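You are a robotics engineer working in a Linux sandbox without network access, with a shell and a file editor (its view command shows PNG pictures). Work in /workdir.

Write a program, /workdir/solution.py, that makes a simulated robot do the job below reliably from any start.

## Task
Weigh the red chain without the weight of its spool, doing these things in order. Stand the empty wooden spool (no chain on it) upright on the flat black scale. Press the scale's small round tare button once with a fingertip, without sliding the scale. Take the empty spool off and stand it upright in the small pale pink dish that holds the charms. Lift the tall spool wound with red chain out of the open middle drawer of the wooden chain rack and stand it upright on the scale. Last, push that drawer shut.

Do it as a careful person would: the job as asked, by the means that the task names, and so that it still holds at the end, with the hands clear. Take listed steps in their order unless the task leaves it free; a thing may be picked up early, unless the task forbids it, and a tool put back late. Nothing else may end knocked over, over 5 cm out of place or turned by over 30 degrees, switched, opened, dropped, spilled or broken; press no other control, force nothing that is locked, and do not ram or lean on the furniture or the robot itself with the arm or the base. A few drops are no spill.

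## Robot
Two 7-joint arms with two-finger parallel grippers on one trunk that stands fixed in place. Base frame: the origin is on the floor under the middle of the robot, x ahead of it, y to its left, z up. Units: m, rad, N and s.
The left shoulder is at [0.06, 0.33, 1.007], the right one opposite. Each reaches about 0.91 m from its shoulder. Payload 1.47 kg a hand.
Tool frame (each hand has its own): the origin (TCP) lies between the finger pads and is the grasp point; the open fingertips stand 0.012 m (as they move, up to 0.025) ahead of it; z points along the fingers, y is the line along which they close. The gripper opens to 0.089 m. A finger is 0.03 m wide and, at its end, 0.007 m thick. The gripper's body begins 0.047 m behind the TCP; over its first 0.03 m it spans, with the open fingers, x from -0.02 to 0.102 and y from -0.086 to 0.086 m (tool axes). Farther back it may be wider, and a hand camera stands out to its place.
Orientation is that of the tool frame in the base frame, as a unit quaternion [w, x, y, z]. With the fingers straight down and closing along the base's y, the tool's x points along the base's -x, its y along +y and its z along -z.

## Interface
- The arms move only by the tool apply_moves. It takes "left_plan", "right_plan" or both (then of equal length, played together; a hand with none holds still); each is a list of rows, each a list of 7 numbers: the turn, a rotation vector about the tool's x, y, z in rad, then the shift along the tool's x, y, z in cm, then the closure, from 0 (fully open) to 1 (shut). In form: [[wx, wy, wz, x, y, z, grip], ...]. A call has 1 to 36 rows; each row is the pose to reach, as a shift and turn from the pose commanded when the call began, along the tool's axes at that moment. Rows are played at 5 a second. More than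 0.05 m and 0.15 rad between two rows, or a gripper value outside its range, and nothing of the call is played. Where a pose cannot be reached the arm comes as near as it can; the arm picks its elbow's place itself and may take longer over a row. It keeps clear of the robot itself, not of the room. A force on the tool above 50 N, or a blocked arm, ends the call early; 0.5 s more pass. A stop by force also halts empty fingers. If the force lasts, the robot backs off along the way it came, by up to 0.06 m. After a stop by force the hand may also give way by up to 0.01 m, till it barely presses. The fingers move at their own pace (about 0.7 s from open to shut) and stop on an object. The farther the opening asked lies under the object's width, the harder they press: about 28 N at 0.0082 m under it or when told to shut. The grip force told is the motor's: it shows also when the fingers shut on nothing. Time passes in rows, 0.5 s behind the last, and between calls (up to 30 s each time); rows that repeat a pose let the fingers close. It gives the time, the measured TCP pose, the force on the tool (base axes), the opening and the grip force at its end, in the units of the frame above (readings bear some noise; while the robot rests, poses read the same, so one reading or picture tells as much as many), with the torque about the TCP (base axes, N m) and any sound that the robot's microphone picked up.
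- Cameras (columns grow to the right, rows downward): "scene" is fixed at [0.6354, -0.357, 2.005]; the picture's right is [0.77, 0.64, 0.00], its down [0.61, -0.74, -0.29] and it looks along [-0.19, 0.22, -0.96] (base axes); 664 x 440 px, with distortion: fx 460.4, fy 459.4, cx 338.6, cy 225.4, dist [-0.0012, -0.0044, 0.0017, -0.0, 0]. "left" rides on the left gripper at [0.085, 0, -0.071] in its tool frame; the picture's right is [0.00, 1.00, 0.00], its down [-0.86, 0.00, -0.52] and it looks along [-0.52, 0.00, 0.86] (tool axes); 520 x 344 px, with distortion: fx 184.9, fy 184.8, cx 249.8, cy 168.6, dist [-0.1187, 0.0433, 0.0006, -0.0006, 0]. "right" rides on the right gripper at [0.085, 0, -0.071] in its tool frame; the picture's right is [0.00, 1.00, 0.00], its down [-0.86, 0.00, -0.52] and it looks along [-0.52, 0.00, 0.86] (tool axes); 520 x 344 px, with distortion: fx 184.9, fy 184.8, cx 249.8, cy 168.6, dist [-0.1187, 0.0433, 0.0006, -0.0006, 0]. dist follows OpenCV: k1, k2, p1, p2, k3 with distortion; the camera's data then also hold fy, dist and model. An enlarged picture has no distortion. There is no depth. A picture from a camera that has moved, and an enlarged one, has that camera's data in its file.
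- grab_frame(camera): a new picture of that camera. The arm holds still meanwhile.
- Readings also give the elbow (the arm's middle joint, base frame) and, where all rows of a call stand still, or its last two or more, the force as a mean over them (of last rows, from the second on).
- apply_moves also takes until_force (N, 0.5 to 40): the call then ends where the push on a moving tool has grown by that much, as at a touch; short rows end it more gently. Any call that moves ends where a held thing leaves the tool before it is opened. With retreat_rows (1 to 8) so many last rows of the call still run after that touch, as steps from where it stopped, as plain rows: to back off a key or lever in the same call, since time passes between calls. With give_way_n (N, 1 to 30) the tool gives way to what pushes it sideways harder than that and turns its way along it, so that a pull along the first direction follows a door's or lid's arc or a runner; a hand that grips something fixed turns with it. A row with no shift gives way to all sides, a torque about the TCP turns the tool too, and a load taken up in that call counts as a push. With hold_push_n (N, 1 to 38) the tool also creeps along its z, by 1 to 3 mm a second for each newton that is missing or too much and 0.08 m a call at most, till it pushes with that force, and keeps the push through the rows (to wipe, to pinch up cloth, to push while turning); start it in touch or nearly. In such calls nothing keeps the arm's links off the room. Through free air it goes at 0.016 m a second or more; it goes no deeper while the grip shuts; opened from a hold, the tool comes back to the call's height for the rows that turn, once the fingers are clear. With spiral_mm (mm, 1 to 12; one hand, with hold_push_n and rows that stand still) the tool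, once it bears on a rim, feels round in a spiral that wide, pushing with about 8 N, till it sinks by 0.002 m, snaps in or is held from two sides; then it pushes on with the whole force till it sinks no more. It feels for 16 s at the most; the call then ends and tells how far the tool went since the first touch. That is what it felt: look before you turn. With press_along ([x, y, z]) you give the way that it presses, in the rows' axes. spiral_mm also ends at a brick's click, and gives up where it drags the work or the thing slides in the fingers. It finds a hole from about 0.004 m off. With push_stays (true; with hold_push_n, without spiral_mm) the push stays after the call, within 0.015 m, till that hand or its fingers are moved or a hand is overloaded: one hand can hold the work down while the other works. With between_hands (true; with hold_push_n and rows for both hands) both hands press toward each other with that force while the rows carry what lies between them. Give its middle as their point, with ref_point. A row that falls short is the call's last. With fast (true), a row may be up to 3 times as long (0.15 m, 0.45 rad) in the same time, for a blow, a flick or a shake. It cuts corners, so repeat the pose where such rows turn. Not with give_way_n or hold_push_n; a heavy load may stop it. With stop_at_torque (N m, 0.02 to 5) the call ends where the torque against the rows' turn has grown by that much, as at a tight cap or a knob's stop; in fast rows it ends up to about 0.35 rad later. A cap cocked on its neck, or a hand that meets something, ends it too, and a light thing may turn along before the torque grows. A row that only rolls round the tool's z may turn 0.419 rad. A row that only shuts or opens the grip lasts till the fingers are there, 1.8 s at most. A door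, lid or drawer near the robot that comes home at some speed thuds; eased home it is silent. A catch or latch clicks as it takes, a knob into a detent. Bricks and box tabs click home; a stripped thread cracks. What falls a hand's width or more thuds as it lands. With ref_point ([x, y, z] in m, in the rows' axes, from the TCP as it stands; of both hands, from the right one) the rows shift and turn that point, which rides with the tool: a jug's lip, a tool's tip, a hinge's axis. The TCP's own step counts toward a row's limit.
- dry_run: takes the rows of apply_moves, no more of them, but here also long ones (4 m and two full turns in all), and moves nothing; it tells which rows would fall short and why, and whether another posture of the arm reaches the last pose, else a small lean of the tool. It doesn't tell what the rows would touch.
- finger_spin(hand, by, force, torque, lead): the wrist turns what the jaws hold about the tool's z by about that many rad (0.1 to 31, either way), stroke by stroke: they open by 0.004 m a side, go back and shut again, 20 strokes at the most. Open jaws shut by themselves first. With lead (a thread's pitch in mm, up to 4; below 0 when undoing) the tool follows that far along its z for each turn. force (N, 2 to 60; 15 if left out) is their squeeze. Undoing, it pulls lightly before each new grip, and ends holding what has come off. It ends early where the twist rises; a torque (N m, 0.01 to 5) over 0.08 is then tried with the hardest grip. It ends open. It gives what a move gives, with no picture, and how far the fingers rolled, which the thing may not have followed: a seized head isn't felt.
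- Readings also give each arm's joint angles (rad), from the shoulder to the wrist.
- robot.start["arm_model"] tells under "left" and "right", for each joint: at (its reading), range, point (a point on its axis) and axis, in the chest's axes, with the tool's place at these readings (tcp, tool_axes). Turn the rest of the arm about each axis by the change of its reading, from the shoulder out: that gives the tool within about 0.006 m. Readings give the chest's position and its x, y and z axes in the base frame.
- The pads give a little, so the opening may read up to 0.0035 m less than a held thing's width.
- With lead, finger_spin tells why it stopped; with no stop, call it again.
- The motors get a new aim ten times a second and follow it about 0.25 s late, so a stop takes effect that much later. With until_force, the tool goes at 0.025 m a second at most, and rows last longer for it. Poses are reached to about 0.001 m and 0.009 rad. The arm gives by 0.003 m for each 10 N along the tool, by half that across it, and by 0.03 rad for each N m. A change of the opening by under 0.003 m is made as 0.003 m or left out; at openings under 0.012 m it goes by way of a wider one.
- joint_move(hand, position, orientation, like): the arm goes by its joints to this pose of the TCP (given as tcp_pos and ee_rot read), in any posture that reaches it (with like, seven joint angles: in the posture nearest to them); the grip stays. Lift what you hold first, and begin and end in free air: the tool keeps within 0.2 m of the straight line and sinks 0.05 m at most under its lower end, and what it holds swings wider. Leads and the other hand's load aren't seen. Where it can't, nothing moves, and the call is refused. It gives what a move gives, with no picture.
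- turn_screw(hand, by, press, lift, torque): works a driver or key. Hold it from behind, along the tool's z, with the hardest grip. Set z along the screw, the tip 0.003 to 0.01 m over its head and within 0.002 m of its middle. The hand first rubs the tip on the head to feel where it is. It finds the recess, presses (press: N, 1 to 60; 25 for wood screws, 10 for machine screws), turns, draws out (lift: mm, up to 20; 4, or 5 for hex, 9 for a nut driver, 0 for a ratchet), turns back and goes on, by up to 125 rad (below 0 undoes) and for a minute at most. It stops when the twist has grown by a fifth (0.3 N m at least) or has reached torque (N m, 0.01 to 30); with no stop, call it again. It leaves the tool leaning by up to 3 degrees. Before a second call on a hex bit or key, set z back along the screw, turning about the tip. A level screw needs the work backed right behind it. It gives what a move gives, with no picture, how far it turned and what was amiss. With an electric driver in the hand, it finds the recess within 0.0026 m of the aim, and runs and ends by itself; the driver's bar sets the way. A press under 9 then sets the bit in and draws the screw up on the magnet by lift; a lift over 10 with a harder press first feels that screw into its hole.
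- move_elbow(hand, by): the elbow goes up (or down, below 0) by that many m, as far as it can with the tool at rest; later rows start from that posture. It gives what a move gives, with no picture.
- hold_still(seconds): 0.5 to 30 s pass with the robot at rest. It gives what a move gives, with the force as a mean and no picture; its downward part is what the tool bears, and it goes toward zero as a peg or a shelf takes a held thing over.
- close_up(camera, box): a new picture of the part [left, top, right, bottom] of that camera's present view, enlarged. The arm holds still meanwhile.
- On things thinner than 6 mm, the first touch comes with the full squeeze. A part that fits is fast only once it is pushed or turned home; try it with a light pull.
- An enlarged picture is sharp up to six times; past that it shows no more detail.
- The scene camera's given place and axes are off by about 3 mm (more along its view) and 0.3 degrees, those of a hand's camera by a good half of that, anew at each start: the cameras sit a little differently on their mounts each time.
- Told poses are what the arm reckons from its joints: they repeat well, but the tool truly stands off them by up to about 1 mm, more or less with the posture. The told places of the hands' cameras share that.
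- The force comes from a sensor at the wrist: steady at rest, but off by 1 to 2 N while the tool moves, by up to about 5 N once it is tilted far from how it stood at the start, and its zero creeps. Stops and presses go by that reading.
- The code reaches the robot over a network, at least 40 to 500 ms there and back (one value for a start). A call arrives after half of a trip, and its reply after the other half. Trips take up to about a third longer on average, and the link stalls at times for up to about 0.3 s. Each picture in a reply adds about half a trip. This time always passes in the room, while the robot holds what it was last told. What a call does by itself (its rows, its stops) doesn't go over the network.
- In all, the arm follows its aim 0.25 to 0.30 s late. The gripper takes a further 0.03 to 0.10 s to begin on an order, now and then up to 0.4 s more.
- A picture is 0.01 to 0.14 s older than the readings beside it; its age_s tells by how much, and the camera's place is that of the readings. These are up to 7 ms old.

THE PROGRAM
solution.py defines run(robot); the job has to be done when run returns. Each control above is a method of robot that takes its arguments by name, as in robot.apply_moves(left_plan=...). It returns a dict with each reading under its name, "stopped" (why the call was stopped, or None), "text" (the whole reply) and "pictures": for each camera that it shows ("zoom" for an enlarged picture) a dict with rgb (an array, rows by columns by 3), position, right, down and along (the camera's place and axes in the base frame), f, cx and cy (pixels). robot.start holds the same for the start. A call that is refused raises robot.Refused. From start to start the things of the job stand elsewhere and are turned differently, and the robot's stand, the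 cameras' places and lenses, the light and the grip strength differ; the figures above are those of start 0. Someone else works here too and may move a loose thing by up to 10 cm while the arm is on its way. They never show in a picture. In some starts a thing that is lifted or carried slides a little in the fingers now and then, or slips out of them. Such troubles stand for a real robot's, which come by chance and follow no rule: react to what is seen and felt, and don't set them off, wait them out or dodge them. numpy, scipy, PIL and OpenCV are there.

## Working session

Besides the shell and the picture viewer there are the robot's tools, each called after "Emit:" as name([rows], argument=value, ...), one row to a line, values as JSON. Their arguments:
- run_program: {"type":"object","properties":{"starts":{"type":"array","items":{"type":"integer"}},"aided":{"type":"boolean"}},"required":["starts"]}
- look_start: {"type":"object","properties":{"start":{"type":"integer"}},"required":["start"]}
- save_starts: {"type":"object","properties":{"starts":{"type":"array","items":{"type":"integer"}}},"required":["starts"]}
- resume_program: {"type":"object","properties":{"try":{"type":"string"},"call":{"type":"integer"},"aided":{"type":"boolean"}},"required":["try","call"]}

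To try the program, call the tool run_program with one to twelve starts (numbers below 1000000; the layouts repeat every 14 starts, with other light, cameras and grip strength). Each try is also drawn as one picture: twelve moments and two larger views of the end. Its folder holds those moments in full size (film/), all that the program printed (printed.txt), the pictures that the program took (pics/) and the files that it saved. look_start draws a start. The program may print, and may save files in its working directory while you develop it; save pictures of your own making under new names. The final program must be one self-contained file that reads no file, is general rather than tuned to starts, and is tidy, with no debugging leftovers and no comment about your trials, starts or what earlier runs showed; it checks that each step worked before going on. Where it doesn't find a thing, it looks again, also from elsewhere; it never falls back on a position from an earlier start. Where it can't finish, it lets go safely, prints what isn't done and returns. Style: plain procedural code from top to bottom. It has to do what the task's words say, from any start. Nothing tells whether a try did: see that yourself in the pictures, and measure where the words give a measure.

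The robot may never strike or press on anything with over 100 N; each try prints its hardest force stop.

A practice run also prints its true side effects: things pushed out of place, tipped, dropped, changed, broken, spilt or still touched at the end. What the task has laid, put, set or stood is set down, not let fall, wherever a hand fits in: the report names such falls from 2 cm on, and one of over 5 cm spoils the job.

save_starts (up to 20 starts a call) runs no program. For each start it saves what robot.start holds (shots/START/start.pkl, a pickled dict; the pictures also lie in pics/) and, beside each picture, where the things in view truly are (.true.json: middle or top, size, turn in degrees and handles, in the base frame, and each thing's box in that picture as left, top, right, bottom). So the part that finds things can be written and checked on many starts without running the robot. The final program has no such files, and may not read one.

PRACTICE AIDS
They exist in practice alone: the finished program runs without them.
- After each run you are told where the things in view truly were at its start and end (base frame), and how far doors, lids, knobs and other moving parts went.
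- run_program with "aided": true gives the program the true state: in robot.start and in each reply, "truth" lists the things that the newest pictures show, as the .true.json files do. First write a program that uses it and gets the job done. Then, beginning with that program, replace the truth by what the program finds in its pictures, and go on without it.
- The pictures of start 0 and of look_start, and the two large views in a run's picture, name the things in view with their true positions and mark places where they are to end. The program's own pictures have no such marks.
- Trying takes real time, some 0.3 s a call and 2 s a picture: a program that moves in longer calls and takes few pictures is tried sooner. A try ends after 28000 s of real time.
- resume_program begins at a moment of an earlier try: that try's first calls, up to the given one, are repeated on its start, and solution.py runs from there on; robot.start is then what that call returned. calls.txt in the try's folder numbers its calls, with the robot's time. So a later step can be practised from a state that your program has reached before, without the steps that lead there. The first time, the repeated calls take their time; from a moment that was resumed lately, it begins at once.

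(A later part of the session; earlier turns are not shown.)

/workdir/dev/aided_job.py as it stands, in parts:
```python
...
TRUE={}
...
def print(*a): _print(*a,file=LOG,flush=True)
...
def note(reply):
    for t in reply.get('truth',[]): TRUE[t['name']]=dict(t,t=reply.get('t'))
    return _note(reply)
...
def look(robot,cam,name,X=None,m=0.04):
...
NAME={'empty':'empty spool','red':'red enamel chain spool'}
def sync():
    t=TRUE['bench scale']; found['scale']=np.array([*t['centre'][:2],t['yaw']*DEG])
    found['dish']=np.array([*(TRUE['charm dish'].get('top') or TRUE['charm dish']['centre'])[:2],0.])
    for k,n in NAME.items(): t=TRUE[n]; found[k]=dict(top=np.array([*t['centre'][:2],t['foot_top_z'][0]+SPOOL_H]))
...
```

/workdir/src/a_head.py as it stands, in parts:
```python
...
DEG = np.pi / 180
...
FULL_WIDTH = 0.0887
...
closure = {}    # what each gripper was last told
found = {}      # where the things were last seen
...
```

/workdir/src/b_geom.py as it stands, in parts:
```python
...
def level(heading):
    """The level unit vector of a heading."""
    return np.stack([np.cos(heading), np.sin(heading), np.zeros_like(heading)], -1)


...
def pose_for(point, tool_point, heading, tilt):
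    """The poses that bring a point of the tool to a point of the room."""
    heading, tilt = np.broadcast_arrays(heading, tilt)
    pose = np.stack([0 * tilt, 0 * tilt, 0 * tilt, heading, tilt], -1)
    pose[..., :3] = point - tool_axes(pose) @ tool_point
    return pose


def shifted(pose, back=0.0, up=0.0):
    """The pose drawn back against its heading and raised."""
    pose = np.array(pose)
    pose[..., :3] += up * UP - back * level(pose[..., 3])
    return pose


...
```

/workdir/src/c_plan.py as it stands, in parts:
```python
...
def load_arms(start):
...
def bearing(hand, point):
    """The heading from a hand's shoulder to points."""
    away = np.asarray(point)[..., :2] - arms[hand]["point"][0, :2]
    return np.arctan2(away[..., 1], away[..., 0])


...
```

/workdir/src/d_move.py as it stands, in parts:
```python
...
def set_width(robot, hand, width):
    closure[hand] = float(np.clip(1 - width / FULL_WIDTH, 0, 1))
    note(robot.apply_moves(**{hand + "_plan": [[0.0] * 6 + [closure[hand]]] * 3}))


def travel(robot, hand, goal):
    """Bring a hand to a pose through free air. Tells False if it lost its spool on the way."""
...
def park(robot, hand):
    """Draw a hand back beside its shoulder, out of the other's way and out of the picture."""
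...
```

View /workdir/tmp/a.png

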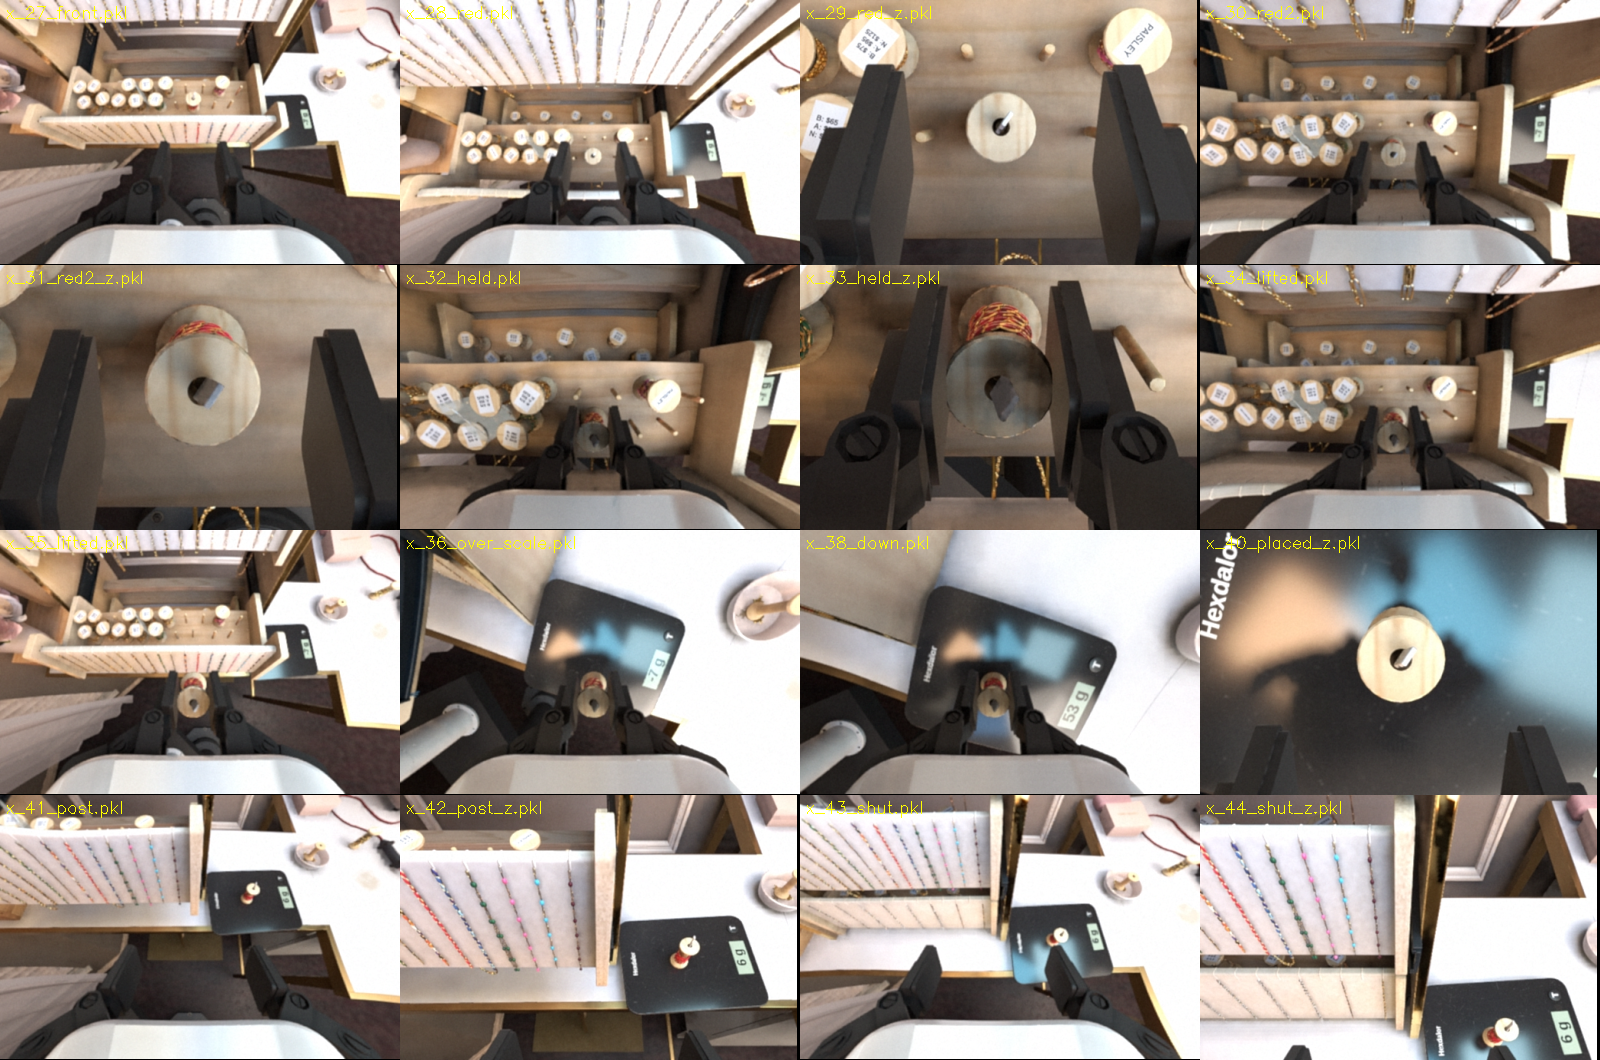

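Emit:
run_program(starts=[17,18,19,20,21,23,24,25,26,27], aided=true)

```text
start 17: the program ran to its end; ended at 34 s after 19 calls; force stops 0; side effects: middle spool tipped; picture: runs/008_start17/film.png
truly, at the start (base frame, m): empty spool middle [0.497, -0.336, 0.962], turned -172.0 degrees; bench scale pan top [0.594, 0.042, 0.958], turned 81.0 degrees; bench scale tare button middle [0.706, 0.079, 0.959], slid to -0.0 (shut 0.0, open 0.002); charm dish top [0.857, -0.156, 0.944], turned 33.0 degrees; red enamel chain spool middle [0.596, 0.352, 1.109], turned -90.0 degrees; middle chain drawer middle [0.571, 0.409, 1.106], slid to 0.125 (shut 0.0, open 0.125); bench scale middle [0.612, 0.039, 0.949], turned 81.0 degrees; green bead chain middle [0.529, 0.305, 1.123]; blue enamel chain middle [0.529, 0.325, 1.124]; red enamel chain middle [0.53, 0.345, 1.125]; rainbow enamel chain middle [0.53, 0.365, 1.127]; green enamel chain middle [0.53, 0.404, 1.126]; gold figaro chain middle [0.53, 0.423, 1.125]; gold rolo chain middle [0.53, 0.443, 1.124]; pink bead chain spool middle [0.63, 0.297, 1.102], turned -90.0 degrees; gold wheat chain middle [0.53, 0.465, 1.127]
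truly, at the end (base frame, m): empty spool middle [0.434, -0.196, 0.962], turned -8.0 degrees; bench scale pan top [0.594, 0.042, 0.958], turned 81.0 degrees; bench scale tare button middle [0.706, 0.079, 0.959], slid to -0.0 (shut 0.0, open 0.002); charm dish top [0.857, -0.156, 0.944], turned 33.0 degrees; red enamel chain spool middle [0.596, 0.352, 1.109], turned -90.0 degrees; middle chain drawer middle [0.571, 0.409, 1.106], slid to 0.125 (shut 0.0, open 0.125); bench scale middle [0.612, 0.039, 0.949], turned 81.0 degrees; gold wheat chain middle [0.53, 0.465, 1.127]; gold ring chain middle [0.53, 0.503, 1.125]; gold rolo chain middle [0.53, 0.443, 1.124]; double gold curb chain middle [0.53, 0.564, 1.128]; welding stylus middle [0.738, -0.345, 0.948], turned -90.0 degrees; spare gold rope chain spool middle [0.8, -0.28, 0.962], turned -90.0 degrees; green bead chain middle [0.529, 0.305, 1.123]; gold rolo chain spool middle [0.595, 0.457, 1.102], turned -90.0 degrees; gold cable chain spool middle [0.596, 0.491, 1.102], turned -90.0 degrees
truly, parts that move: bench scale tare button slides from 0 (shut) to 2 (open) mm: -0 at the start, -0 to -0 on the way, -0 at the end; middle chain drawer slides from 0 (shut) to 125 (open) mm: 125 at the start, 125 to 125 on the way, 125 at the end

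start 18: the program crashed; ended at 41 s after 24 calls; force stops 0; side effects: none; picture: runs/008_start18/film.png
truly, at the start (base frame, m): empty spool middle [0.712, -0.081, 0.962], turned -15.0 degrees; bench scale pan top [0.6, 0.327, 0.958], turned -132.0 degrees; bench scale tare button middle [0.486, 0.355, 0.959], slid to -0.0 (shut 0.0, open 0.002); charm dish top [0.637, 0.053, 0.944], turned 133.0 degrees; red enamel chain spool middle [0.385, 0.529, 1.109], turned -45.0 degrees; middle chain drawer middle [0.327, 0.552, 1.106], slid to 0.125 (shut 0.0, open 0.125); bench scale middle [0.587, 0.339, 0.949], turned -132.0 degrees; blue enamel chain middle [0.356, 0.463, 1.124]; red enamel chain middle [0.343, 0.477, 1.125]; rainbow enamel chain middle [0.329, 0.491, 1.127]; green enamel chain middle [0.301, 0.519, 1.126]; gold figaro chain middle [0.288, 0.532, 1.125]; gold rolo chain middle [0.273, 0.546, 1.124]; gold wheat chain middle [0.258, 0.562, 1.127]; gold cable chain middle [0.245, 0.575, 1.126]; gold ring chain middle [0.231, 0.589, 1.125]
truly, at the end (base frame, m): empty spool middle [0.6, 0.328, 0.98], turned 57.0 degrees; bench scale pan top [0.6, 0.327, 0.958], turned -132.0 degrees; bench scale tare button middle [0.486, 0.355, 0.959], slid to -0.0 (shut 0.0, open 0.002); charm dish top [0.637, 0.053, 0.944], turned 133.0 degrees; red enamel chain spool middle [0.385, 0.529, 1.109], turned -45.0 degrees; middle chain drawer middle [0.327, 0.552, 1.106], slid to 0.125 (shut 0.0, open 0.125); bench scale middle [0.587, 0.339, 0.949], turned -132.0 degrees; rose gold cable chain middle [0.454, 0.513, 0.999]; pink bead chain spool middle [0.448, 0.514, 1.102], turned -45.0 degrees; gold star charm middle [0.628, 0.063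, 0.945], turned 133.0 degrees; charm dish middle [0.637, 0.053, 0.952], turned 133.0 degrees; gold flower charm middle [0.651, 0.056, 0.945], turned 13.0 degrees; silver disc chain middle [0.422, 0.544, 0.996]; large gold paperclip chain middle [0.524, 0.522, 1.248]; rose gold cable chain spool middle [0.485, 0.574, 0.976], turned -45.0 degrees; silver star charm middle [0.633, 0.04, 0.945], turned -107.0 degrees
truly, parts that move: bench scale tare button slides from 0 (shut) to 2 (open) mm: -0 at the start, -0 to -0 on the way, -0 at the end; middle chain drawer slides from 0 (shut) to 125 (open) mm: 125 at the start, 125 to 125 on the way, 125 at the end
Traceback (most recent call last):
  File "solution.py", line 542, in run
    tare(robot)
    ~~~~^^^^^^^
  File "solution.py", line 511, in tare
    park(robot,other_hand(hand)); set_width(robot,hand,FULL_WIDTH)
    ~~~~^^^^^^^^^^^^^^^^^^^^^^^^
  File "solution.py", line 378, in park
    travel(robot, hand, poses[np.argmin(cost)])
    ~~~~~~^^^^^^^^^^^^^^^^^^^^^^^^^^^^^^^^^^^^^
  File "solution.py", line 356, in travel
    raise Stuck(f"the {hand} hand finds no free way")
<run_path>.Stuck: the left hand finds no free way

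start 19: the program ran to its end; ended at 168 s after 102 calls; force stops 0; side effects: none; picture: runs/008_start19/film.png
truly, at the start (base frame, m): empty spool middle [0.499, -0.332, 0.962], turned 133.0 degrees; bench scale pan top [0.765, -0.054, 0.958], turned -36.0 degrees; bench scale tare button middle [0.747, -0.17, 0.959], slid to -0.0 (shut 0.0, open 0.002); charm dish top [0.804, -0.286, 0.944], turned -26.0 degrees; red enamel chain spool middle [0.596, 0.252, 1.109], turned -90.0 degrees; middle chain drawer middle [0.571, 0.309, 1.106], slid to 0.125 (shut 0.0, open 0.125); bench scale middle [0.754, -0.068, 0.949], turned -36.0 degrees; green bead chain middle [0.529, 0.205, 1.123]; blue enamel chain middle [0.529, 0.225, 1.124]; red enamel chain middle [0.53, 0.245, 1.125]; rainbow enamel chain middle [0.53, 0.265, 1.127]; green enamel chain middle [0.53, 0.304, 1.126]; gold figaro chain middle [0.53, 0.323, 1.125]; gold rolo chain middle [0.529, 0.343, 1.124]; gold wheat chain middle [0.53, 0.365, 1.127]; pink bead chain spool middle [0.63, 0.197, 1.102], turned -90.0 degrees
truly, at the end (base frame, m): empty spool middle [0.804, -0.286, 0.968], turned 176.0 degrees; bench scale pan top [0.765, -0.054, 0.958], turned -36.0 degrees; bench scale tare button middle [0.747, -0.17, 0.959], slid to -0.0 (shut 0.0, open 0.002); charm dish top [0.804, -0.286, 0.944], turned -26.0 degrees; red enamel chain spool middle [0.734, -0.054, 0.987], turned -101.0 degrees; middle chain drawer middle [0.696, 0.309, 1.106], slid to 0.0 (shut 0.0, open 0.125); bench scale middle [0.754, -0.068, 0.949], turned -36.0 degrees; double gold curb chain middle [0.655, 0.464, 1.128]; fine gold chain middle [0.654, 0.444, 1.124]; gold bar chain middle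 [0.654, 0.423, 1.124]; gold ring chain middle [0.655, 0.403, 1.125]; gold cable chain middle [0.655, 0.383, 1.126]; gold wheat chain middle [0.655, 0.365, 1.127]; gold rolo chain middle [0.654, 0.343, 1.124]; gold figaro chain middle [0.655, 0.323, 1.125]; silver cable chain middle [0.634, 0.463, 0.999]
truly, parts that move: bench scale tare button slides from 0 (shut) to 2 (open) mm: -0 at the start, -0 to -0 on the way, -0 at the end; middle chain drawer slides from 0 (shut) to 125 (open) mm: 125 at the start, -0 to 125 on the way, 0 at the end

start 20: the program ran to its end; ended at 142 s after 79 calls; force stops 0; side effects: none; picture: runs/008_start20/film.png
truly, at the start (base frame, m): empty spool middle [0.488, -0.265, 0.962], turned -140.0 degrees; bench scale pan top [0.782, 0.121, 0.958], turned -61.0 degrees; bench scale tare button middle [0.718, 0.022, 0.959], slid to -0.0 (shut 0.0, open 0.002); charm dish top [0.834, -0.125, 0.944], turned 99.0 degrees; red enamel chain spool middle [0.646, 0.402, 1.109], turned -90.0 degrees; middle chain drawer middle [0.621, 0.459, 1.106], slid to 0.125 (shut 0.0, open 0.125); bench scale middle [0.766, 0.112, 0.949], turned -61.0 degrees; green bead chain middle [0.579, 0.355, 1.123]; blue enamel chain middle [0.579, 0.375, 1.124]; red enamel chain middle [0.58, 0.395, 1.125]; rainbow enamel chain middle [0.58, 0.415, 1.127]
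truly, at the end (base frame, m): empty spool middle [0.834, -0.125, 0.968], turned -38.0 degrees; bench scale pan top [0.782, 0.121, 0.958], turned -61.0 degrees; bench scale tare button middle [0.718, 0.022, 0.959], slid to -0.0 (shut 0.0, open 0.002); charm dish top [0.834, -0.125, 0.944], turned 99.0 degrees; red enamel chain spool middle [0.647, 0.402, 1.109], turned -89.0 degrees; middle chain drawer middle [0.621, 0.459, 1.106], slid to 0.125 (shut 0.0, open 0.125); bench scale middle [0.766, 0.112, 0.949], turned -61.0 degrees; rainbow enamel chain middle [0.58, 0.415, 1.127]; red enamel chain middle [0.58, 0.395, 1.125]; blue enamel chain middle [0.579, 0.375, 1.124]; green enamel chain middle [0.58, 0.454, 1.126]; green bead chain middle [0.579, 0.355, 1.123]; pink bead chain middle [0.58, 0.336, 1.124]; gold figaro chain middle [0.58, 0.473, 1.125]; turquoise bead chain middle [0.58, 0.317, 1.125]; gold rolo chain middle [0.58, 0.493, 1.124]
truly, parts that move: bench scale tare button slides from 0 (shut) to 2 (open) mm: -0 at the start, -0 to -0 on the way, -0 at the end; middle chain drawer slides from 0 (shut) to 125 (open) mm: 125 at the start, 125 to 125 on the way, 125 at the end

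start 21: the program ran to its end; ended at 152 s after 102 calls; force stops 0; side effects: none; picture: runs/008_start21/film.png
truly, at the start (base frame, m): empty spool middle [0.481, -0.198, 0.962], turned -154.0 degrees; bench scale pan top [0.783, 0.088, 0.958], turned -81.0 degrees; bench scale tare button middle [0.689, 0.017, 0.959], slid to -0.0 (shut 0.0, open 0.002); charm dish top [0.67, -0.17, 0.944], turned -115.0 degrees; red enamel chain spool middle [0.596, 0.352, 1.109], turned -90.0 degrees; middle chain drawer middle [0.571, 0.409, 1.106], slid to 0.125 (shut 0.0, open 0.125); bench scale middle [0.765, 0.085, 0.949], turned -81.0 degrees; green bead chain middle [0.529, 0.305, 1.123]; blue enamel chain middle [0.529, 0.325, 1.124]; red enamel chain middle [0.53, 0.345, 1.125]; rainbow enamel chain middle [0.53, 0.365, 1.127]; green enamel chain middle [0.53, 0.404, 1.126]; gold figaro chain middle [0.53, 0.423, 1.125]; gold rolo chain middle [0.53, 0.443, 1.124]; gold wheat chain middle [0.53, 0.465, 1.127]; pink bead chain spool middle [0.63, 0.297, 1.102], turned -90.0 degrees
truly, at the end (base frame, m): empty spool middle [0.671, -0.169, 0.968], turned -85.0 degrees; bench scale pan top [0.783, 0.088, 0.958], turned -81.0 degrees; bench scale tare button middle [0.689, 0.017, 0.959], slid to -0.0 (shut 0.0, open 0.002); charm dish top [0.67, -0.17, 0.944], turned -115.0 degrees; red enamel chain spool middle [0.772, 0.078, 0.987], turned -90.0 degrees; middle chain drawer middle [0.696, 0.409, 1.106], slid to -0.0 (shut 0.0, open 0.125); bench scale middle [0.765, 0.085, 0.949], turned -81.0 degrees; gold paperclip chain middle [0.655, 0.385, 1.127]; double gold cable chain middle [0.687, 0.466, 1.232]; white marquise chain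 middle [0.689, 0.486, 1.245]; double paperclip chain middle [0.689, 0.447, 1.246]; two-tone chain middle [0.69, 0.526, 1.248]; rainbow enamel chain middle [0.655, 0.365, 1.127]; gold twist chain middle [0.689, 0.426, 1.246]; gold rope chain middle [0.689, 0.567, 1.246]; red enamel chain middle [0.655, 0.345, 1.125]
truly, parts that move: bench scale tare button slides from 0 (shut) to 2 (open) mm: -0 at the start, -0 to -0 on the way, -0 at the end; middle chain drawer slides from 0 (shut) to 125 (open) mm: 125 at the start, -0 to 125 on the way, -0 at the end; bottom chain drawer slides from 0 (shut) to 125 (open) mm: 0 at the start, 0 to 0 on the way, 0 at the end

start 23: the program crashed; ended at 87 s after 57 calls; force stops 0; side effects: none; picture: runs/008_start23/film.png
truly, at the start (base frame, m): empty spool middle [0.654, -0.044, 0.962], turned 90.0 degrees; bench scale pan top [0.684, 0.313, 0.958], turned 19.0 degrees; bench scale tare button middle [0.77, 0.233, 0.959], slid to -0.0 (shut 0.0, open 0.002); charm dish top [0.814, -0.073, 0.944], turned 16.0 degrees; red enamel chain spool middle [0.385, 0.458, 1.109], turned -45.0 degrees; middle chain drawer middle [0.326, 0.481, 1.106], slid to 0.125 (shut 0.0, open 0.125); bench scale middle [0.69, 0.296, 0.949], turned 19.0 degrees; turquoise bead chain middle [0.398, 0.352, 1.125]; garnet bead chain middle [0.412, 0.337, 1.124]; pink bead chain middle [0.384, 0.365, 1.124]; green bead chain middle [0.37, 0.378, 1.123]; blue enamel chain middle [0.356, 0.392, 1.124]; red enamel chain middle [0.343, 0.406, 1.125]; rainbow enamel chain middle [0.329, 0.421, 1.127]; gold paperclip chain middle [0.314, 0.435, 1.127]; green enamel chain middle [0.301, 0.448, 1.126]
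truly, at the end (base frame, m): empty spool middle [0.813, -0.073, 0.968], turned 74.0 degrees; bench scale pan top [0.684, 0.313, 0.958], turned 19.0 degrees; bench scale tare button middle [0.77, 0.233, 0.959], slid to -0.0 (shut 0.0, open 0.002); charm dish top [0.814, -0.073, 0.944], turned 16.0 degrees; red enamel chain spool middle [0.385, 0.458, 1.109], turned -45.0 degrees; middle chain drawer middle [0.326, 0.481, 1.106], slid to 0.125 (shut 0.0, open 0.125); bench scale middle [0.69, 0.296, 0.949], turned 19.0 degrees; charm dish middle [0.814, -0.073, 0.952], turned 16.0 degrees; silver star charm middle [0.804, -0.063, 0.945], turned 136.0 degrees; gold flower charm middle [0.811, -0.086, 0.945], turned -104.0 degrees; gold star charm middle [0.827, -0.069, 0.945], turned 16.0 degrees; welding stylus middle [0.978, 0.066, 0.948], turned -45.0 degrees; spare gold rope chain spool middle [0.976, 0.156, 0.962], turned -45.0 degrees; copper earth plate middle [1.081, -0.036, 0.946], turned -45.0 degrees; gold bangle middle [1.153, -0.148, 0.943], turned -45.0 degrees; earth lead middle [1.163, 0.043, 0.946]
truly, parts that move: bench scale tare button slides from 0 (shut) to 2 (open) mm: -0 at the start, -0 to -0 on the way, -0 at the end; middle chain drawer slides from 0 (shut) to 125 (open) mm: 125 at the start, 125 to 125 on the way, 125 at the end
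Traceback (most recent call last):
  File "solution.py", line 544, in run
    if not carry(robot,'red','scale'): return
           ~~~~~^^^^^^^^^^^^^^^^^^^^^
  File "solution.py", line 470, in carry
    travel(robot,hand,way[-1]); look(robot,hand,'front'); move(robot,hand,way[-2:-1]); look(robot,hand,'red',top,0.05)
    ~~~~~~^^^^^^^^^^^^^^^^^^^^
  File "solution.py", line 356, in travel
    raise Stuck(f"the {hand} hand finds no free way")
<run_path>.Stuck: the left hand finds no free way

start 24: the program crashed; ended at 83 s after 58 calls; force stops 0; side effects: none; picture: runs/008_start24/film.png
truly, at the start (base frame, m): empty spool middle [0.791, 0.048, 0.962], turned -65.0 degrees; bench scale pan top [0.667, 0.33, 0.958], turned -126.0 degrees; bench scale tare button middle [0.551, 0.346, 0.959], slid to -0.0 (shut 0.0, open 0.002); charm dish top [0.714, -0.031, 0.944], turned 75.0 degrees; red enamel chain spool middle [0.42, 0.494, 1.109], turned -45.0 degrees; middle chain drawer middle [0.362, 0.516, 1.106], slid to 0.125 (shut 0.0, open 0.125); bench scale middle [0.653, 0.34, 0.949], turned -126.0 degrees; rainbow enamel chain middle [0.364, 0.456, 1.127]; red enamel chain middle [0.378, 0.442, 1.125]; gold paperclip chain middle [0.35, 0.471, 1.127]; blue enamel chain middle [0.392, 0.428, 1.124]; green bead chain middle [0.405, 0.414, 1.123]; green enamel chain middle [0.337, 0.484, 1.126]; pink bead chain middle [0.42, 0.4, 1.124]; gold figaro chain middle [0.323, 0.497, 1.125]; turquoise bead chain middle [0.433, 0.387, 1.125]
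truly, at the end (base frame, m): empty spool middle [0.714, -0.029, 0.968], turned -69.0 degrees; bench scale pan top [0.667, 0.33, 0.958], turned -126.0 degrees; bench scale tare button middle [0.551, 0.346, 0.959], slid to -0.0 (shut 0.0, open 0.002); charm dish top [0.714, -0.031, 0.944], turned 75.0 degrees; red enamel chain spool middle [0.42, 0.494, 1.109], turned -45.0 degrees; middle chain drawer middle [0.362, 0.516, 1.106], slid to 0.125 (shut 0.0, open 0.125); bench scale middle [0.653, 0.34, 0.949], turned -126.0 degrees; charm dish middle [0.714, -0.031, 0.952], turned 75.0 degrees; silver star charm middle [0.701, -0.034, 0.945], turned -165.0 degrees; gold star charm middle [0.718, -0.017, 0.945], turned 75.0 degrees; gold flower charm middle [0.724, -0.041, 0.945], turned -45.0 degrees; welding stylus middle [1.013, 0.102, 0.948], turned -45.0 degrees; spare gold rope chain spool middle [1.011, 0.191, 0.962], turned -45.0 degrees; copper earth plate middle [1.117, 0.0, 0.946], turned -45.0 degrees
truly, parts that move: bench scale tare button slides from 0 (shut) to 2 (open) mm: -0 at the start, -0 to -0 on the way, -0 at the end; middle chain drawer slides from 0 (shut) to 125 (open) mm: 125 at the start, 125 to 125 on the way, 125 at the end
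Traceback (most recent call last):
  File "solution.py", line 544, in run
    if not carry(robot,'red','scale'): return
           ~~~~~^^^^^^^^^^^^^^^^^^^^^
  File "solution.py", line 470, in carry
    travel(robot,hand,way[-1]); look(robot,hand,'front'); move(robot,hand,way[-2:-1]); look(robot,hand,'red',top,0.05)
    ~~~~~~^^^^^^^^^^^^^^^^^^^^
  File "solution.py", line 356, in travel
    raise Stuck(f"the {hand} hand finds no free way")
<run_path>.Stuck: the left hand finds no free way

start 25: the program ran to its end; ended at 33 s after 19 calls; force stops 0; side effects: middle spool tipped; picture: runs/008_start25/film.png
truly, at the start (base frame, m): empty spool middle [0.44, -0.47, 0.962], turned 60.0 degrees; bench scale pan top [0.604, -0.192, 0.958], turned 87.0 degrees; bench scale tare button middle [0.71, -0.142, 0.959], slid to -0.0 (shut 0.0, open 0.002); charm dish top [0.734, -0.43, 0.944], turned 159.0 degrees; red enamel chain spool middle [0.546, 0.102, 1.109], turned -90.0 degrees; middle chain drawer middle [0.521, 0.159, 1.106], slid to 0.125 (shut 0.0, open 0.125); bench scale middle [0.622, -0.193, 0.949], turned 87.0 degrees; green bead chain middle [0.479, 0.055, 1.123]; blue enamel chain middle [0.479, 0.075, 1.124]; red enamel chain middle [0.48, 0.095, 1.125]; rainbow enamel chain middle [0.48, 0.115, 1.127]; green enamel chain middle [0.48, 0.154, 1.126]; gold figaro chain middle [0.48, 0.173, 1.125]; gold rolo chain middle [0.479, 0.193, 1.124]; rose gold oval chain middle [0.64, 0.058, 1.249]; rose gold heart chain middle [0.64, 0.018, 1.251]
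truly, at the end (base frame, m): empty spool middle [0.435, -0.372, 0.954], turned 69.0 degrees; bench scale pan top [0.604, -0.192, 0.958], turned 87.0 degrees; bench scale tare button middle [0.71, -0.142, 0.959], slid to -0.0 (shut 0.0, open 0.002); charm dish top [0.734, -0.43, 0.944], turned 159.0 degrees; red enamel chain spool middle [0.546, 0.102, 1.109], turned -90.0 degrees; middle chain drawer middle [0.521, 0.159, 1.106], slid to 0.125 (shut 0.0, open 0.125); bench scale middle [0.622, -0.193, 0.949], turned 87.0 degrees; double gold curb chain middle [0.48, 0.314, 1.128]; gold bar chain middle [0.48, 0.272, 1.124]; gold ring chain middle [0.48, 0.253, 1.125]; gold cable chain middle [0.48, 0.233, 1.126]; gold wheat chain middle [0.48, 0.215, 1.127]; gold rolo chain middle [0.479, 0.193, 1.124]; gold bar chain spool middle [0.544, 0.31, 1.102], turned -90.0 degrees; gold figaro chain middle [0.48, 0.173, 1.125]; gold star charm middle [0.721, -0.425, 0.945], turned 159.0 degrees
truly, parts that move: bench scale tare button slides from 0 (shut) to 2 (open) mm: -0 at the start, -0 to -0 on the way, -0 at the end; middle chain drawer slides from 0 (shut) to 125 (open) mm: 125 at the start, 125 to 125 on the way, 125 at the end

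start 26: the program ran to its end; ended at 72 s after 51 calls; force stops 0; side effects: middle spool tipped; picture: runs/008_start26/film.png
truly, at the start (base frame, m): empty spool middle [0.461, -0.319, 0.962], turned -114.0 degrees; bench scale pan top [0.79, -0.086, 0.958], turned 177.0 degrees; bench scale tare button middle [0.741, 0.021, 0.959], slid to -0.0 (shut 0.0, open 0.002); charm dish top [0.449, -0.21, 0.944], turned -63.0 degrees; red enamel chain spool middle [0.596, 0.352, 1.109], turned -90.0 degrees; middle chain drawer middle [0.571, 0.409, 1.106], slid to 0.125 (shut 0.0, open 0.125); bench scale middle [0.791, -0.068, 0.949], turned 177.0 degrees; green bead chain middle [0.529, 0.305, 1.123]; blue enamel chain middle [0.529, 0.325, 1.124]; red enamel chain middle [0.53, 0.345, 1.125]; rainbow enamel chain middle [0.53, 0.365, 1.127]; gold flower charm middle [0.435, -0.209, 0.945], turned 177.0 degrees; charm dish middle [0.449, -0.21, 0.952], turned -63.0 degrees; green enamel chain middle [0.53, 0.404, 1.126]; gold figaro chain middle [0.53, 0.423, 1.125]; gold rolo chain middle [0.53, 0.443, 1.124]
truly, at the end (base frame, m): empty spool middle [0.573, -0.138, 0.954], turned -92.0 degrees; bench scale pan top [0.79, -0.086, 0.958], turned 177.0 degrees; bench scale tare button middle [0.741, 0.021, 0.959], slid to -0.0 (shut 0.0, open 0.002); charm dish top [0.449, -0.21, 0.944], turned -63.0 degrees; red enamel chain spool middle [0.596, 0.352, 1.109], turned -90.0 degrees; middle chain drawer middle [0.571, 0.409, 1.106], slid to 0.125 (shut 0.0, open 0.125); bench scale middle [0.791, -0.068, 0.949], turned 177.0 degrees; charm dish middle [0.449, -0.21, 0.952], turned -63.0 degrees; gold star charm middle [0.455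, -0.223, 0.945], turned -63.0 degrees; spare gold rope chain spool middle [0.8, -0.28, 0.962], turned -90.0 degrees; gold figaro chain middle [0.53, 0.423, 1.125]; welding stylus middle [0.738, -0.345, 0.948], turned -90.0 degrees; double gold curb chain middle [0.53, 0.564, 1.128]; green enamel chain middle [0.53, 0.404, 1.126]; gold rolo chain spool middle [0.595, 0.457, 1.102], turned -90.0 degrees; gold cable chain spool middle [0.596, 0.491, 1.102], turned -90.0 degrees
truly, parts that move: bench scale tare button slides from 0 (shut) to 2 (open) mm: -0 at the start, -0 to -0 on the way, -0 at the end; middle chain drawer slides from 0 (shut) to 125 (open) mm: 125 at the start, 125 to 125 on the way, 125 at the end

start 27: the program ran to its end; ended at 187 s after 124 calls; force stops 0; side effects: none; picture: runs/008_start27/film.png
truly, at the start (base frame, m): empty spool middle [0.463, -0.441, 0.962], turned 137.0 degrees; bench scale pan top [0.743, -0.172, 0.958], turned -16.0 degrees; bench scale tare button middle [0.767, -0.287, 0.959], slid to -0.0 (shut 0.0, open 0.002); charm dish top [0.688, -0.408, 0.944], turned -97.0 degrees; red enamel chain spool middle [0.646, 0.102, 1.109], turned -90.0 degrees; middle chain drawer middle [0.621, 0.159, 1.106], slid to 0.125 (shut 0.0, open 0.125); bench scale middle [0.738, -0.189, 0.949], turned -16.0 degrees; green bead chain middle [0.579, 0.055, 1.123]; blue enamel chain middle [0.579, 0.075, 1.124]; red enamel chain middle [0.58, 0.095, 1.125]; rainbow enamel chain middle [0.58, 0.115, 1.127]; green enamel chain middle [0.58, 0.154, 1.126]; gold figaro chain middle [0.58, 0.173, 1.125]; gold rolo chain middle [0.579, 0.193, 1.124]; gold wheat chain middle [0.58, 0.215, 1.127];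 gold ring chain middle [0.58, 0.254, 1.125]
truly, at the end (base frame, m): empty spool middle [0.688, -0.409, 0.968], turned 145.0 degrees; bench scale pan top [0.743, -0.172, 0.958], turned -16.0 degrees; bench scale tare button middle [0.767, -0.287, 0.959], slid to -0.0 (shut 0.0, open 0.002); charm dish top [0.688, -0.408, 0.944], turned -97.0 degrees; red enamel chain spool middle [0.744, -0.172, 0.987], turned -114.0 degrees; middle chain drawer middle [0.746, 0.159, 1.106], slid to 0.0 (shut 0.0, open 0.125); bench scale middle [0.738, -0.189, 0.949], turned -16.0 degrees; posy of silk roses middle [0.663, 0.501, 1.121], turned -90.0 degrees; white glass pot middle [0.647, 0.5, 1.072], turned -90.0 degrees; double gold curb chain middle [0.705, 0.314, 1.128]; fine gold chain middle [0.704, 0.294, 1.124]; gold bar chain middle [0.704, 0.273, 1.124]; gold ring chain middle [0.705, 0.253, 1.125]; gold rope chain middle [0.739, 0.317, 1.246]; gold cable chain middle [0.705, 0.233, 1.126]; two-tone chain middle [0.74, 0.276, 1.248]
truly, parts that move: bench scale tare button slides from 0 (shut) to 2 (open) mm: -0 at the start, -0 to -0 on the way, -0 at the end; middle chain drawer slides from 0 (shut) to 125 (open) mm: 125 at the start, -0 to 125 on the way, 0 at the end; bottom chain drawer slides from 0 (shut) to 125 (open) mm: 0 at the start, 0 to 0 on the way, 0 at the end
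```

```bash
cd /workdir && grep "MOVED" runs/008*/log.txt | cut -c1-150; for s in 17 20 25 26; do echo == $s; grep -v "^left_\|^right_\|^chest\|^t:" runs/008_start$s/log.txt | sed -e 's/ q \[[^]]*\]//' -e 's/err \[[^]]*\]//' | cut -c1-330 | tail -13; done
```

```text
runs/008_start19/log.txt:MOVED red {'top': array([ 0.729, -0.053,  1.001])} {'top': array([ 0.734, -0.054,  1.001])}
runs/008_start27/log.txt:MOVED red {'top': array([ 0.622, -0.177,  0.983])} {'top': array([ 0.625, -0.179,  0.983])}
== 17
  8.9 left 17 to [0.281 0.485 1.247 0.611 0.175]  F [0.0, 0.3, -0.5] w 0.0888 0.0  
  14.3 right 14 to [ 0.393 -0.209  1.163  1.505  0.181]  F [0.6, 0.3, -0.2] w 0.0484 0.0  
  17.9 right 14 to [ 0.467 -0.336  1.042 -0.014  0.349]  F [0.6, 0.2, -0.4] w 0.0484 0.1  
  20.9 right 8 to [ 0.497 -0.336  0.982 -0.014  0.349]  F [0.5, 0.2, -0.2] w 0.0484 0.0  
   TRUTH empty [0.497, -0.336, 0.962] tilt 0 [0.94, 0.983] at None in tool 
   TRUTH empty [0.497, -0.335, 0.962] tilt 1 [0.94, 0.984] at None in tool [-7.3 -0.6 19.4]
  26.4 right 9 to [ 0.467 -0.336  1.042 -0.014  0.349]  F [0.4, -0.1, -0.3] w 0.0268 28.0  
   TRUTH empty [0.467, -0.335, 1.021] tilt 1 [0.999, 1.043] at None in tool [-7.  -0.8 19.6]
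SET [0.595 0.042 1.    0.608 0.349] 0.0
  29.6 right 19 to [0.57  0.025 1.06  0.608 0.349]  F [0.2, 0.0, -0.2] w 0.0 22.6 stopped in row 10 (right hand): the held thing left the tool; the commanded pose is now the measured one 
   TRUTH empty [0.434, -0.196, 0.962] tilt 180 [0.94, 0.983] at None in tool [-124.6   20.2   50.3]
LOST 2.42 times; it has an f, cx and cy of its own
   TRUTH empty [0.434, -0.196, 0.962] tilt 180 [0.94, 0.983] at None in tool 
== 20
  120.5 left 8 to [ 0.634  0.402  1.249 -0.     0.716]  F [1.6, 0.1, -0.2] w 0.0392 0.1  
  123.8 left 7 to [0.645 0.402 1.171 0.    0.419]  F [0.9, 0.2, -0.2] w 0.0392 0.0  
   TRUTH red [0.646, 0.402, 1.109] tilt 0 [1.08, 1.138] at None in tool 
  127.6 left 10 to [ 0.648  0.402  1.131 -0.     0.349]  F [0.8, 0.1, -0.3] w 0.0392 0.0  
   TRUTH red [0.646, 0.402, 1.109] tilt 0 [1.08, 1.139] at None in tool [-9.8  0.1 20.9]
  132.9 left 10 to [ 0.645  0.402  1.171 -0.     0.419]  F [0.8, 0.2, -0.5] w 0.0 18.3 stopped in row 10 (left hand): the held thing left the tool; the commanded pose is now the measured one 
   TRUTH red [0.647, 0.402, 1.109] tilt 0 [1.08, 1.138] at None in tool [-22.7  -0.2  57.3]
  137.1 left 14 to [0.529 0.402 1.253 0.    0.733]  F [1.5, 0.1, -0.4] w 0.0 18.7  
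   TRUTH red [0.647, 0.402, 1.109] tilt 0 [1.08, 1.138] at None in tool [ -9.1  -0.3 186.7]
SET [0.78  0.121 1.01  0.067 0.436] 0.31430812804476066
   TRUTH red [0.647, 0.402, 1.109] tilt 0 [1.08, 1.138] at None in tool [ -9.1  -0.3 186.7]
LOST 5.30 times; it has an f, cx and cy of its own
   TRUTH red [0.647, 0.402, 1.109] tilt 0 [1.08, 1.138] at None in tool 
== 25
  8.1 left 15 to [0.329 0.354 1.247 0.087 0.436]  F [0.1, -0.2, 0.0] w 0.0888 0.0  
  13.9 right 16 to [ 0.356 -0.368  1.159  1.278  0.185]  F [-0.3, -0.1, -0.1] w 0.048 0.0  
  17.7 right 15 to [ 0.412 -0.46   1.042 -0.353  0.349]  F [0.8, -0.8, 0.1] w 0.048 0.1  
  20.9 right 8 to [ 0.44  -0.47   0.982 -0.353  0.349]  F [0.8, -0.7, 0.1] w 0.048 0.1  
   TRUTH empty [0.44, -0.47, 0.962] tilt 0 [0.94, 0.983] at None in tool 
   TRUTH empty [0.44, -0.47, 0.962] tilt 1 [0.94, 0.984] at None in tool [-7.2 -0.1 19.2]
  26.3 right 9 to [ 0.412 -0.46   1.042 -0.353  0.349]  F [0.8, -0.7, 0.0] w 0.0268 28.2  
   TRUTH empty [0.412, -0.459, 1.022] tilt 1 [1.0, 1.044] at None in tool [-7.2 -0.7 19.4]
SET [ 0.604 -0.192  1.     0.248  0.349] 0.0
  28.6 right 16 to [ 0.575 -0.199  1.06   0.248  0.349]  F [0.6, -0.9, -0.1] w 0.0 23.4 stopped in row 6 (right hand): the held thing left the tool; the commanded pose is now the measured one 
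   TRUTH empty [0.435, -0.372, 0.954] tilt 90 [0.939, 0.968] at None in tool [-68.1  18.1  75.6]
LOST 2.42 times; it has an f, cx and cy of its own
   TRUTH empty [0.435, -0.372, 0.954] tilt 90 [0.939, 0.968] at None in tool 
== 26
  54.2 right 7 to [0.716 0.009 1.048 0.477 0.436]  F [-1.2, -0.8, 0.4] w 0.0 23.2  
CARRY empty dish right 0.1 [ 0.791 -0.085  1.     0.323  0.524] 0.2
  59.7 right 4 to [ 0.763 -0.094  1.06   0.323  0.524]  F [-1.2, -0.6, 0.5] w 0.0479 0.0  
  62.1 right 8 to [ 0.791 -0.085  1.     0.323  0.524]  F [-1.2, -0.6, 0.6] w 0.0479 0.0  
   TRUTH empty [0.791, -0.085, 0.98] tilt 0 [0.958, 1.001] at None in tool 
   TRUTH empty [0.791, -0.085, 0.98] tilt 1 [0.958, 1.002] at None in tool [-10.5   0.6  17.4]
  66.4 right 9 to [ 0.763 -0.094  1.06   0.323  0.524]  F [-1.1, -0.8, 0.2] w 0.0269 27.6  
   TRUTH empty [0.763, -0.095, 1.039] tilt 0 [1.017, 1.061] at None in tool [-10.5   0.2  17.7]
SET [ 0.449 -0.21   0.988 -0.399  0.524] 0.10460147868641112
  69.2 right 16 to [ 0.422 -0.199  1.048 -0.399  0.524]  F [-1.0, -0.4, -0.3] w 0.0 22.6 stopped in row 9 (right hand): the held thing left the tool; the commanded pose is now the measured one 
   TRUTH empty [0.573, -0.138, 0.954] tilt 90 [0.936, 0.971] at None in tool [-43.  -18.7  90.3]
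LOST 2.95 times; it has an f, cx and cy of its own
   TRUTH empty [0.573, -0.138, 0.954] tilt 90 [0.936, 0.971] at None in tool 
```

```bash
cd /workdir && tail -2 runs/008_start17/calls.txt runs/008_start25/calls.txt runs/008_start26/calls.txt; grep -h "in tool \[" runs/008_start{19,21,27,23,24,20}/log.txt | sed -e 's/.*TRUTH//' -e 's/\[.*tilt/tilt/' -e 's/\[[^]]*\] at None in tool//' | tr '\n' ';' | sed 's/  */ /g' | cut -c1-2600
cat > dev/look_fallen.py <<'E'

def run(robot):
    note(robot.start); st=robot.start
    print([k for k in st.keys()])
    load_arms(st); closure.update(left=0.,right=0.)
    look2=lambda *a,**k: None
    p=note(robot.grab_frame(camera='scene')); sync()
    t=TRUE[NAME['red']]; a=(t['yaw']+90)*DEG
    found['rack']=np.array([*(np.array(t['centre'])-0.151*level(a+np.pi/2))[:2],a]); found['pushed']=0.
    set_width(robot,'right',FULL_WIDTH); look(robot,'right','here')
    c=np.array(TRUE['empty spool']['centre']); print(TRUE['empty spool'])
    b=bearing('right',c)
    for swing,tilt,back,up in((0,30,0.03,0.07),(-50,50,0.07,0.04),(50,50,0.07,0.04)):
        pose=shifted(pose_for(c,np.zeros(3),b+swing*DEG,tilt*DEG),back,up)
        try: travel(robot,'right',pose); look(robot,'right','fallen',c,0.028)
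        except Stuck as e: print(e)
    park(robot,'right'); look(robot,'scene','scene',c,0.05)
E
cat src/a_head.py src/b_geom.py src/c_plan.py src/d_move.py dev/aided_job.py dev/look_fallen.py > solution.py
```

```text
 empty tilt 0 [-9.3 -0.1 17.9]; empty tilt 0 [-9.6 0.9 17.9]; empty tilt 0 [-10. 0.5 17.8]; empty tilt 0 [-9.5 0.2 17.7]; empty tilt 0 [-10.6 0. 17.1]; empty tilt 1 [-10.8 -0.3 17.1]; empty tilt 0 [-11. 0.4 17.2]; empty tilt 1 [-10.3 -0. 17.3]; red tilt 1 [-9.8 -0. 20.6]; red tilt 4 [-9.6 0.1 20. ]; red tilt 22 [-9.5 0.1 19.7]; red tilt 10 [-9.6 -0.6 19.9]; red tilt 10 [-9. 0.6 18. ]; empty tilt 0 [-14.1 0.6 15.5]; empty tilt 0 [-14.4 0.5 16.2]; empty tilt 0 [-13.5 -1. 15.6]; empty tilt 0 [-13.1 -1.1 16.1]; empty tilt 1 [-13.6 -1.2 16. ]; empty tilt 1 [-13.3 -0.7 15.6]; empty tilt 1 [-12.8 -1.3 16.7]; empty tilt 1 [-13.2 -1. 16.2]; red tilt 0 [-9.7 -0.5 20.6]; red tilt 4 [-9.8 -0.1 20.2]; red tilt 22 [-9.5 0.2 19.9]; red tilt 5 [-9.2 -1.3 19.3]; red tilt 4 [-8.7 -1.1 20. ]; empty tilt 0 [-7.3 0.2 18.8]; empty tilt 0 [-7.7 0.1 18.6]; empty tilt 1 [-7.4 0.7 18.6]; empty tilt 0 [-7.2 0.3 18.8]; empty tilt 0 [-7.3 1. 18.1]; empty tilt 1 [-7.6 0. 18.2]; empty tilt 1 [-7.1 -0.1 17.9]; empty tilt 1 [-7.2 0.9 18. ]; red tilt 1 [-10. 0.5 21. ]; red tilt 4 [-9.5 -0.1 21.6]; red tilt 24 [-10.5 -0.4 18.4]; red tilt 7 [-10.5 -0.6 17.8]; red tilt 7 [-10.6 -0.1 17.2]; red tilt 0 [-3.4 1. 12.6]; red tilt 1 [-3.8 0.2 11.5]; red tilt 0 [-3.7 1. 12. ]; red tilt 0 [-3.7 0.4 12.5]; empty tilt 2 [-15.7 -1.2 13. ]; empty tilt 2 [-15.9 -1.2 13.5]; empty tilt 2 [-15.9 -0.8 12.6]; empty tilt 2 [-15.6 -1.5 13. ]; empty tilt 1 [-16.6 -0.3 12.3]; empty tilt 1 [-16.5 -0.3 12.9]; empty tilt 1 [-16.8 -0.9 11.5]; empty tilt 1 [-16.4 -0.9 12.2]; empty tilt 1 [-11.9 -1.1 17.6]; empty tilt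 2 [-11.2 -1.4 17.5]; empty tilt 3 [-12.5 -0.9 16.2]; empty tilt 3 [-13.4 -0.5 16.7]; empty tilt 1 [-9.8 -1.5 17. ]; empty tilt 1 [-9.7 -1. 16.6]; empty tilt 1 [-11.6 -1.3 16.1]; empty tilt 1 [-11.4 -1.4 16.6]; empty tilt 0 [-10.7 0.4 17.8]; empty tilt 1 [-10.7 1.5 18.3]; empty tilt 0 [-11.1 0.4 17.6]; empty tilt 0 [-10.7 0.3 17.7]; empty tilt 1 [-15.5 -0.7 12.9]; empty tilt 2 [-16.4 -0.8 13.1]; empty tilt 3 [-16.8 -0.2 12. ]; empty tilt 3 [-17.4 -0.9 11.9]; red tilt 0 [-9.8 0.1 20.9]; red tilt 0 [-22.7 -0.2 57.3]; red tilt 0 [ -9.1 -0.3 186.7]; red tilt 0 [ -9.1 -0.3 186.7];tail: option used in invalid context -- 2
```

Emit:
resume_program(try="008_start17", call=19, aided=true)

```text
start 17: the program ran to its end; ended at 54 s after 15 calls; force stops 0; side effects: middle spool tipped; picture: runs/009_start17/film.png
truly, at the start (base frame, m): empty spool middle [0.497, -0.336, 0.962], turned -172.0 degrees; bench scale pan top [0.594, 0.042, 0.958], turned 81.0 degrees; bench scale tare button middle [0.706, 0.079, 0.959], slid to -0.0 (shut 0.0, open 0.002); charm dish top [0.857, -0.156, 0.944], turned 33.0 degrees; red enamel chain spool middle [0.596, 0.352, 1.109], turned -90.0 degrees; middle chain drawer middle [0.571, 0.409, 1.106], slid to 0.125 (shut 0.0, open 0.125); bench scale middle [0.612, 0.039, 0.949], turned 81.0 degrees; green bead chain middle [0.529, 0.305, 1.123]; blue enamel chain middle [0.529, 0.325, 1.124]; red enamel chain middle [0.53, 0.345, 1.125]; rainbow enamel chain middle [0.53, 0.365, 1.127]; green enamel chain middle [0.53, 0.404, 1.126]; gold figaro chain middle [0.53, 0.423, 1.125]; gold rolo chain middle [0.53, 0.443, 1.124]; pink bead chain spool middle [0.63, 0.297, 1.102], turned -90.0 degrees; gold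 wheat chain middle [0.53, 0.465, 1.127]
truly, at the end (base frame, m): empty spool middle [0.434, -0.196, 0.962], turned -8.0 degrees; bench scale pan top [0.594, 0.042, 0.958], turned 81.0 degrees; bench scale tare button middle [0.706, 0.079, 0.959], slid to -0.0 (shut 0.0, open 0.002); charm dish top [0.857, -0.156, 0.944], turned 33.0 degrees; red enamel chain spool middle [0.596, 0.352, 1.109], turned -90.0 degrees; middle chain drawer middle [0.571, 0.409, 1.106], slid to 0.125 (shut 0.0, open 0.125); bench scale middle [0.612, 0.039, 0.949], turned 81.0 degrees; gold wheat chain middle [0.53, 0.465, 1.127]; gold ring chain middle [0.53, 0.503, 1.125]; gold rolo chain middle [0.53, 0.443, 1.124]; double gold curb chain middle [0.53, 0.564, 1.128]; green bead chain middle [0.529, 0.305, 1.123]; gold rolo chain spool middle [0.595, 0.457, 1.102], turned -90.0 degrees; gold cable chain spool middle [0.596, 0.491, 1.102], turned -90.0 degrees; green enamel chain spool middle [0.596, 0.421, 1.102], turned -90.0 degrees; gold ring chain spool middle [0.6, 0.523, 1.102], turned -90.0 degrees
truly, parts that move: bench scale tare button slides from 0 (shut) to 2 (open) mm: -0 at the start, -0 to -0 on the way, -0 at the end; middle chain drawer slides from 0 (shut) to 125 (open) mm: 125 at the start, 125 to 125 on the way, 125 at the end
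```

Emit:
resume_program(try="008_start25", call=19, aided=true)

```text
start 25: the program ran to its end; ended at 51 s after 15 calls; force stops 0; side effects: middle spool tipped; picture: runs/010_start25/film.png
truly, at the start (base frame, m): empty spool middle [0.44, -0.47, 0.962], turned 60.0 degrees; bench scale pan top [0.604, -0.192, 0.958], turned 87.0 degrees; bench scale tare button middle [0.71, -0.142, 0.959], slid to -0.0 (shut 0.0, open 0.002); charm dish top [0.734, -0.43, 0.944], turned 159.0 degrees; red enamel chain spool middle [0.546, 0.102, 1.109], turned -90.0 degrees; middle chain drawer middle [0.521, 0.159, 1.106], slid to 0.125 (shut 0.0, open 0.125); bench scale middle [0.622, -0.193, 0.949], turned 87.0 degrees; green bead chain middle [0.479, 0.055, 1.123]; blue enamel chain middle [0.479, 0.075, 1.124]; red enamel chain middle [0.48, 0.095, 1.125]; rainbow enamel chain middle [0.48, 0.115, 1.127]; green enamel chain middle [0.48, 0.154, 1.126]; gold figaro chain middle [0.48, 0.173, 1.125]; gold rolo chain middle [0.479, 0.193, 1.124]; rose gold oval chain middle [0.64, 0.058, 1.249]; rose gold heart chain middle [0.64, 0.018, 1.251]
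truly, at the end (base frame, m): empty spool middle [0.435, -0.372, 0.954], turned 69.0 degrees; bench scale pan top [0.604, -0.192, 0.958], turned 87.0 degrees; bench scale tare button middle [0.71, -0.142, 0.959], slid to -0.0 (shut 0.0, open 0.002); charm dish top [0.734, -0.43, 0.944], turned 159.0 degrees; red enamel chain spool middle [0.546, 0.102, 1.109], turned -90.0 degrees; middle chain drawer middle [0.521, 0.159, 1.106], slid to 0.125 (shut 0.0, open 0.125); bench scale middle [0.622, -0.193, 0.949], turned 87.0 degrees; double gold curb chain middle [0.48, 0.314, 1.128]; gold bar chain middle [0.48, 0.272, 1.124]; gold ring chain middle [0.48, 0.253, 1.125]; gold cable chain middle [0.48, 0.233, 1.126]; gold wheat chain middle [0.48, 0.215, 1.127]; gold rolo chain middle [0.479, 0.193, 1.124]; gold bar chain spool middle [0.544, 0.31, 1.102], turned -90.0 degrees; gold figaro chain middle [0.48, 0.173, 1.125]; gold ring chain spool middle [0.55, 0.273, 1.102], turned -90.0 degrees
truly, parts that move: bench scale tare button slides from 0 (shut) to 2 (open) mm: -0 at the start, -0 to -0 on the way, -0 at the end; middle chain drawer slides from 0 (shut) to 125 (open) mm: 125 at the start, 125 to 125 on the way, 125 at the end
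```

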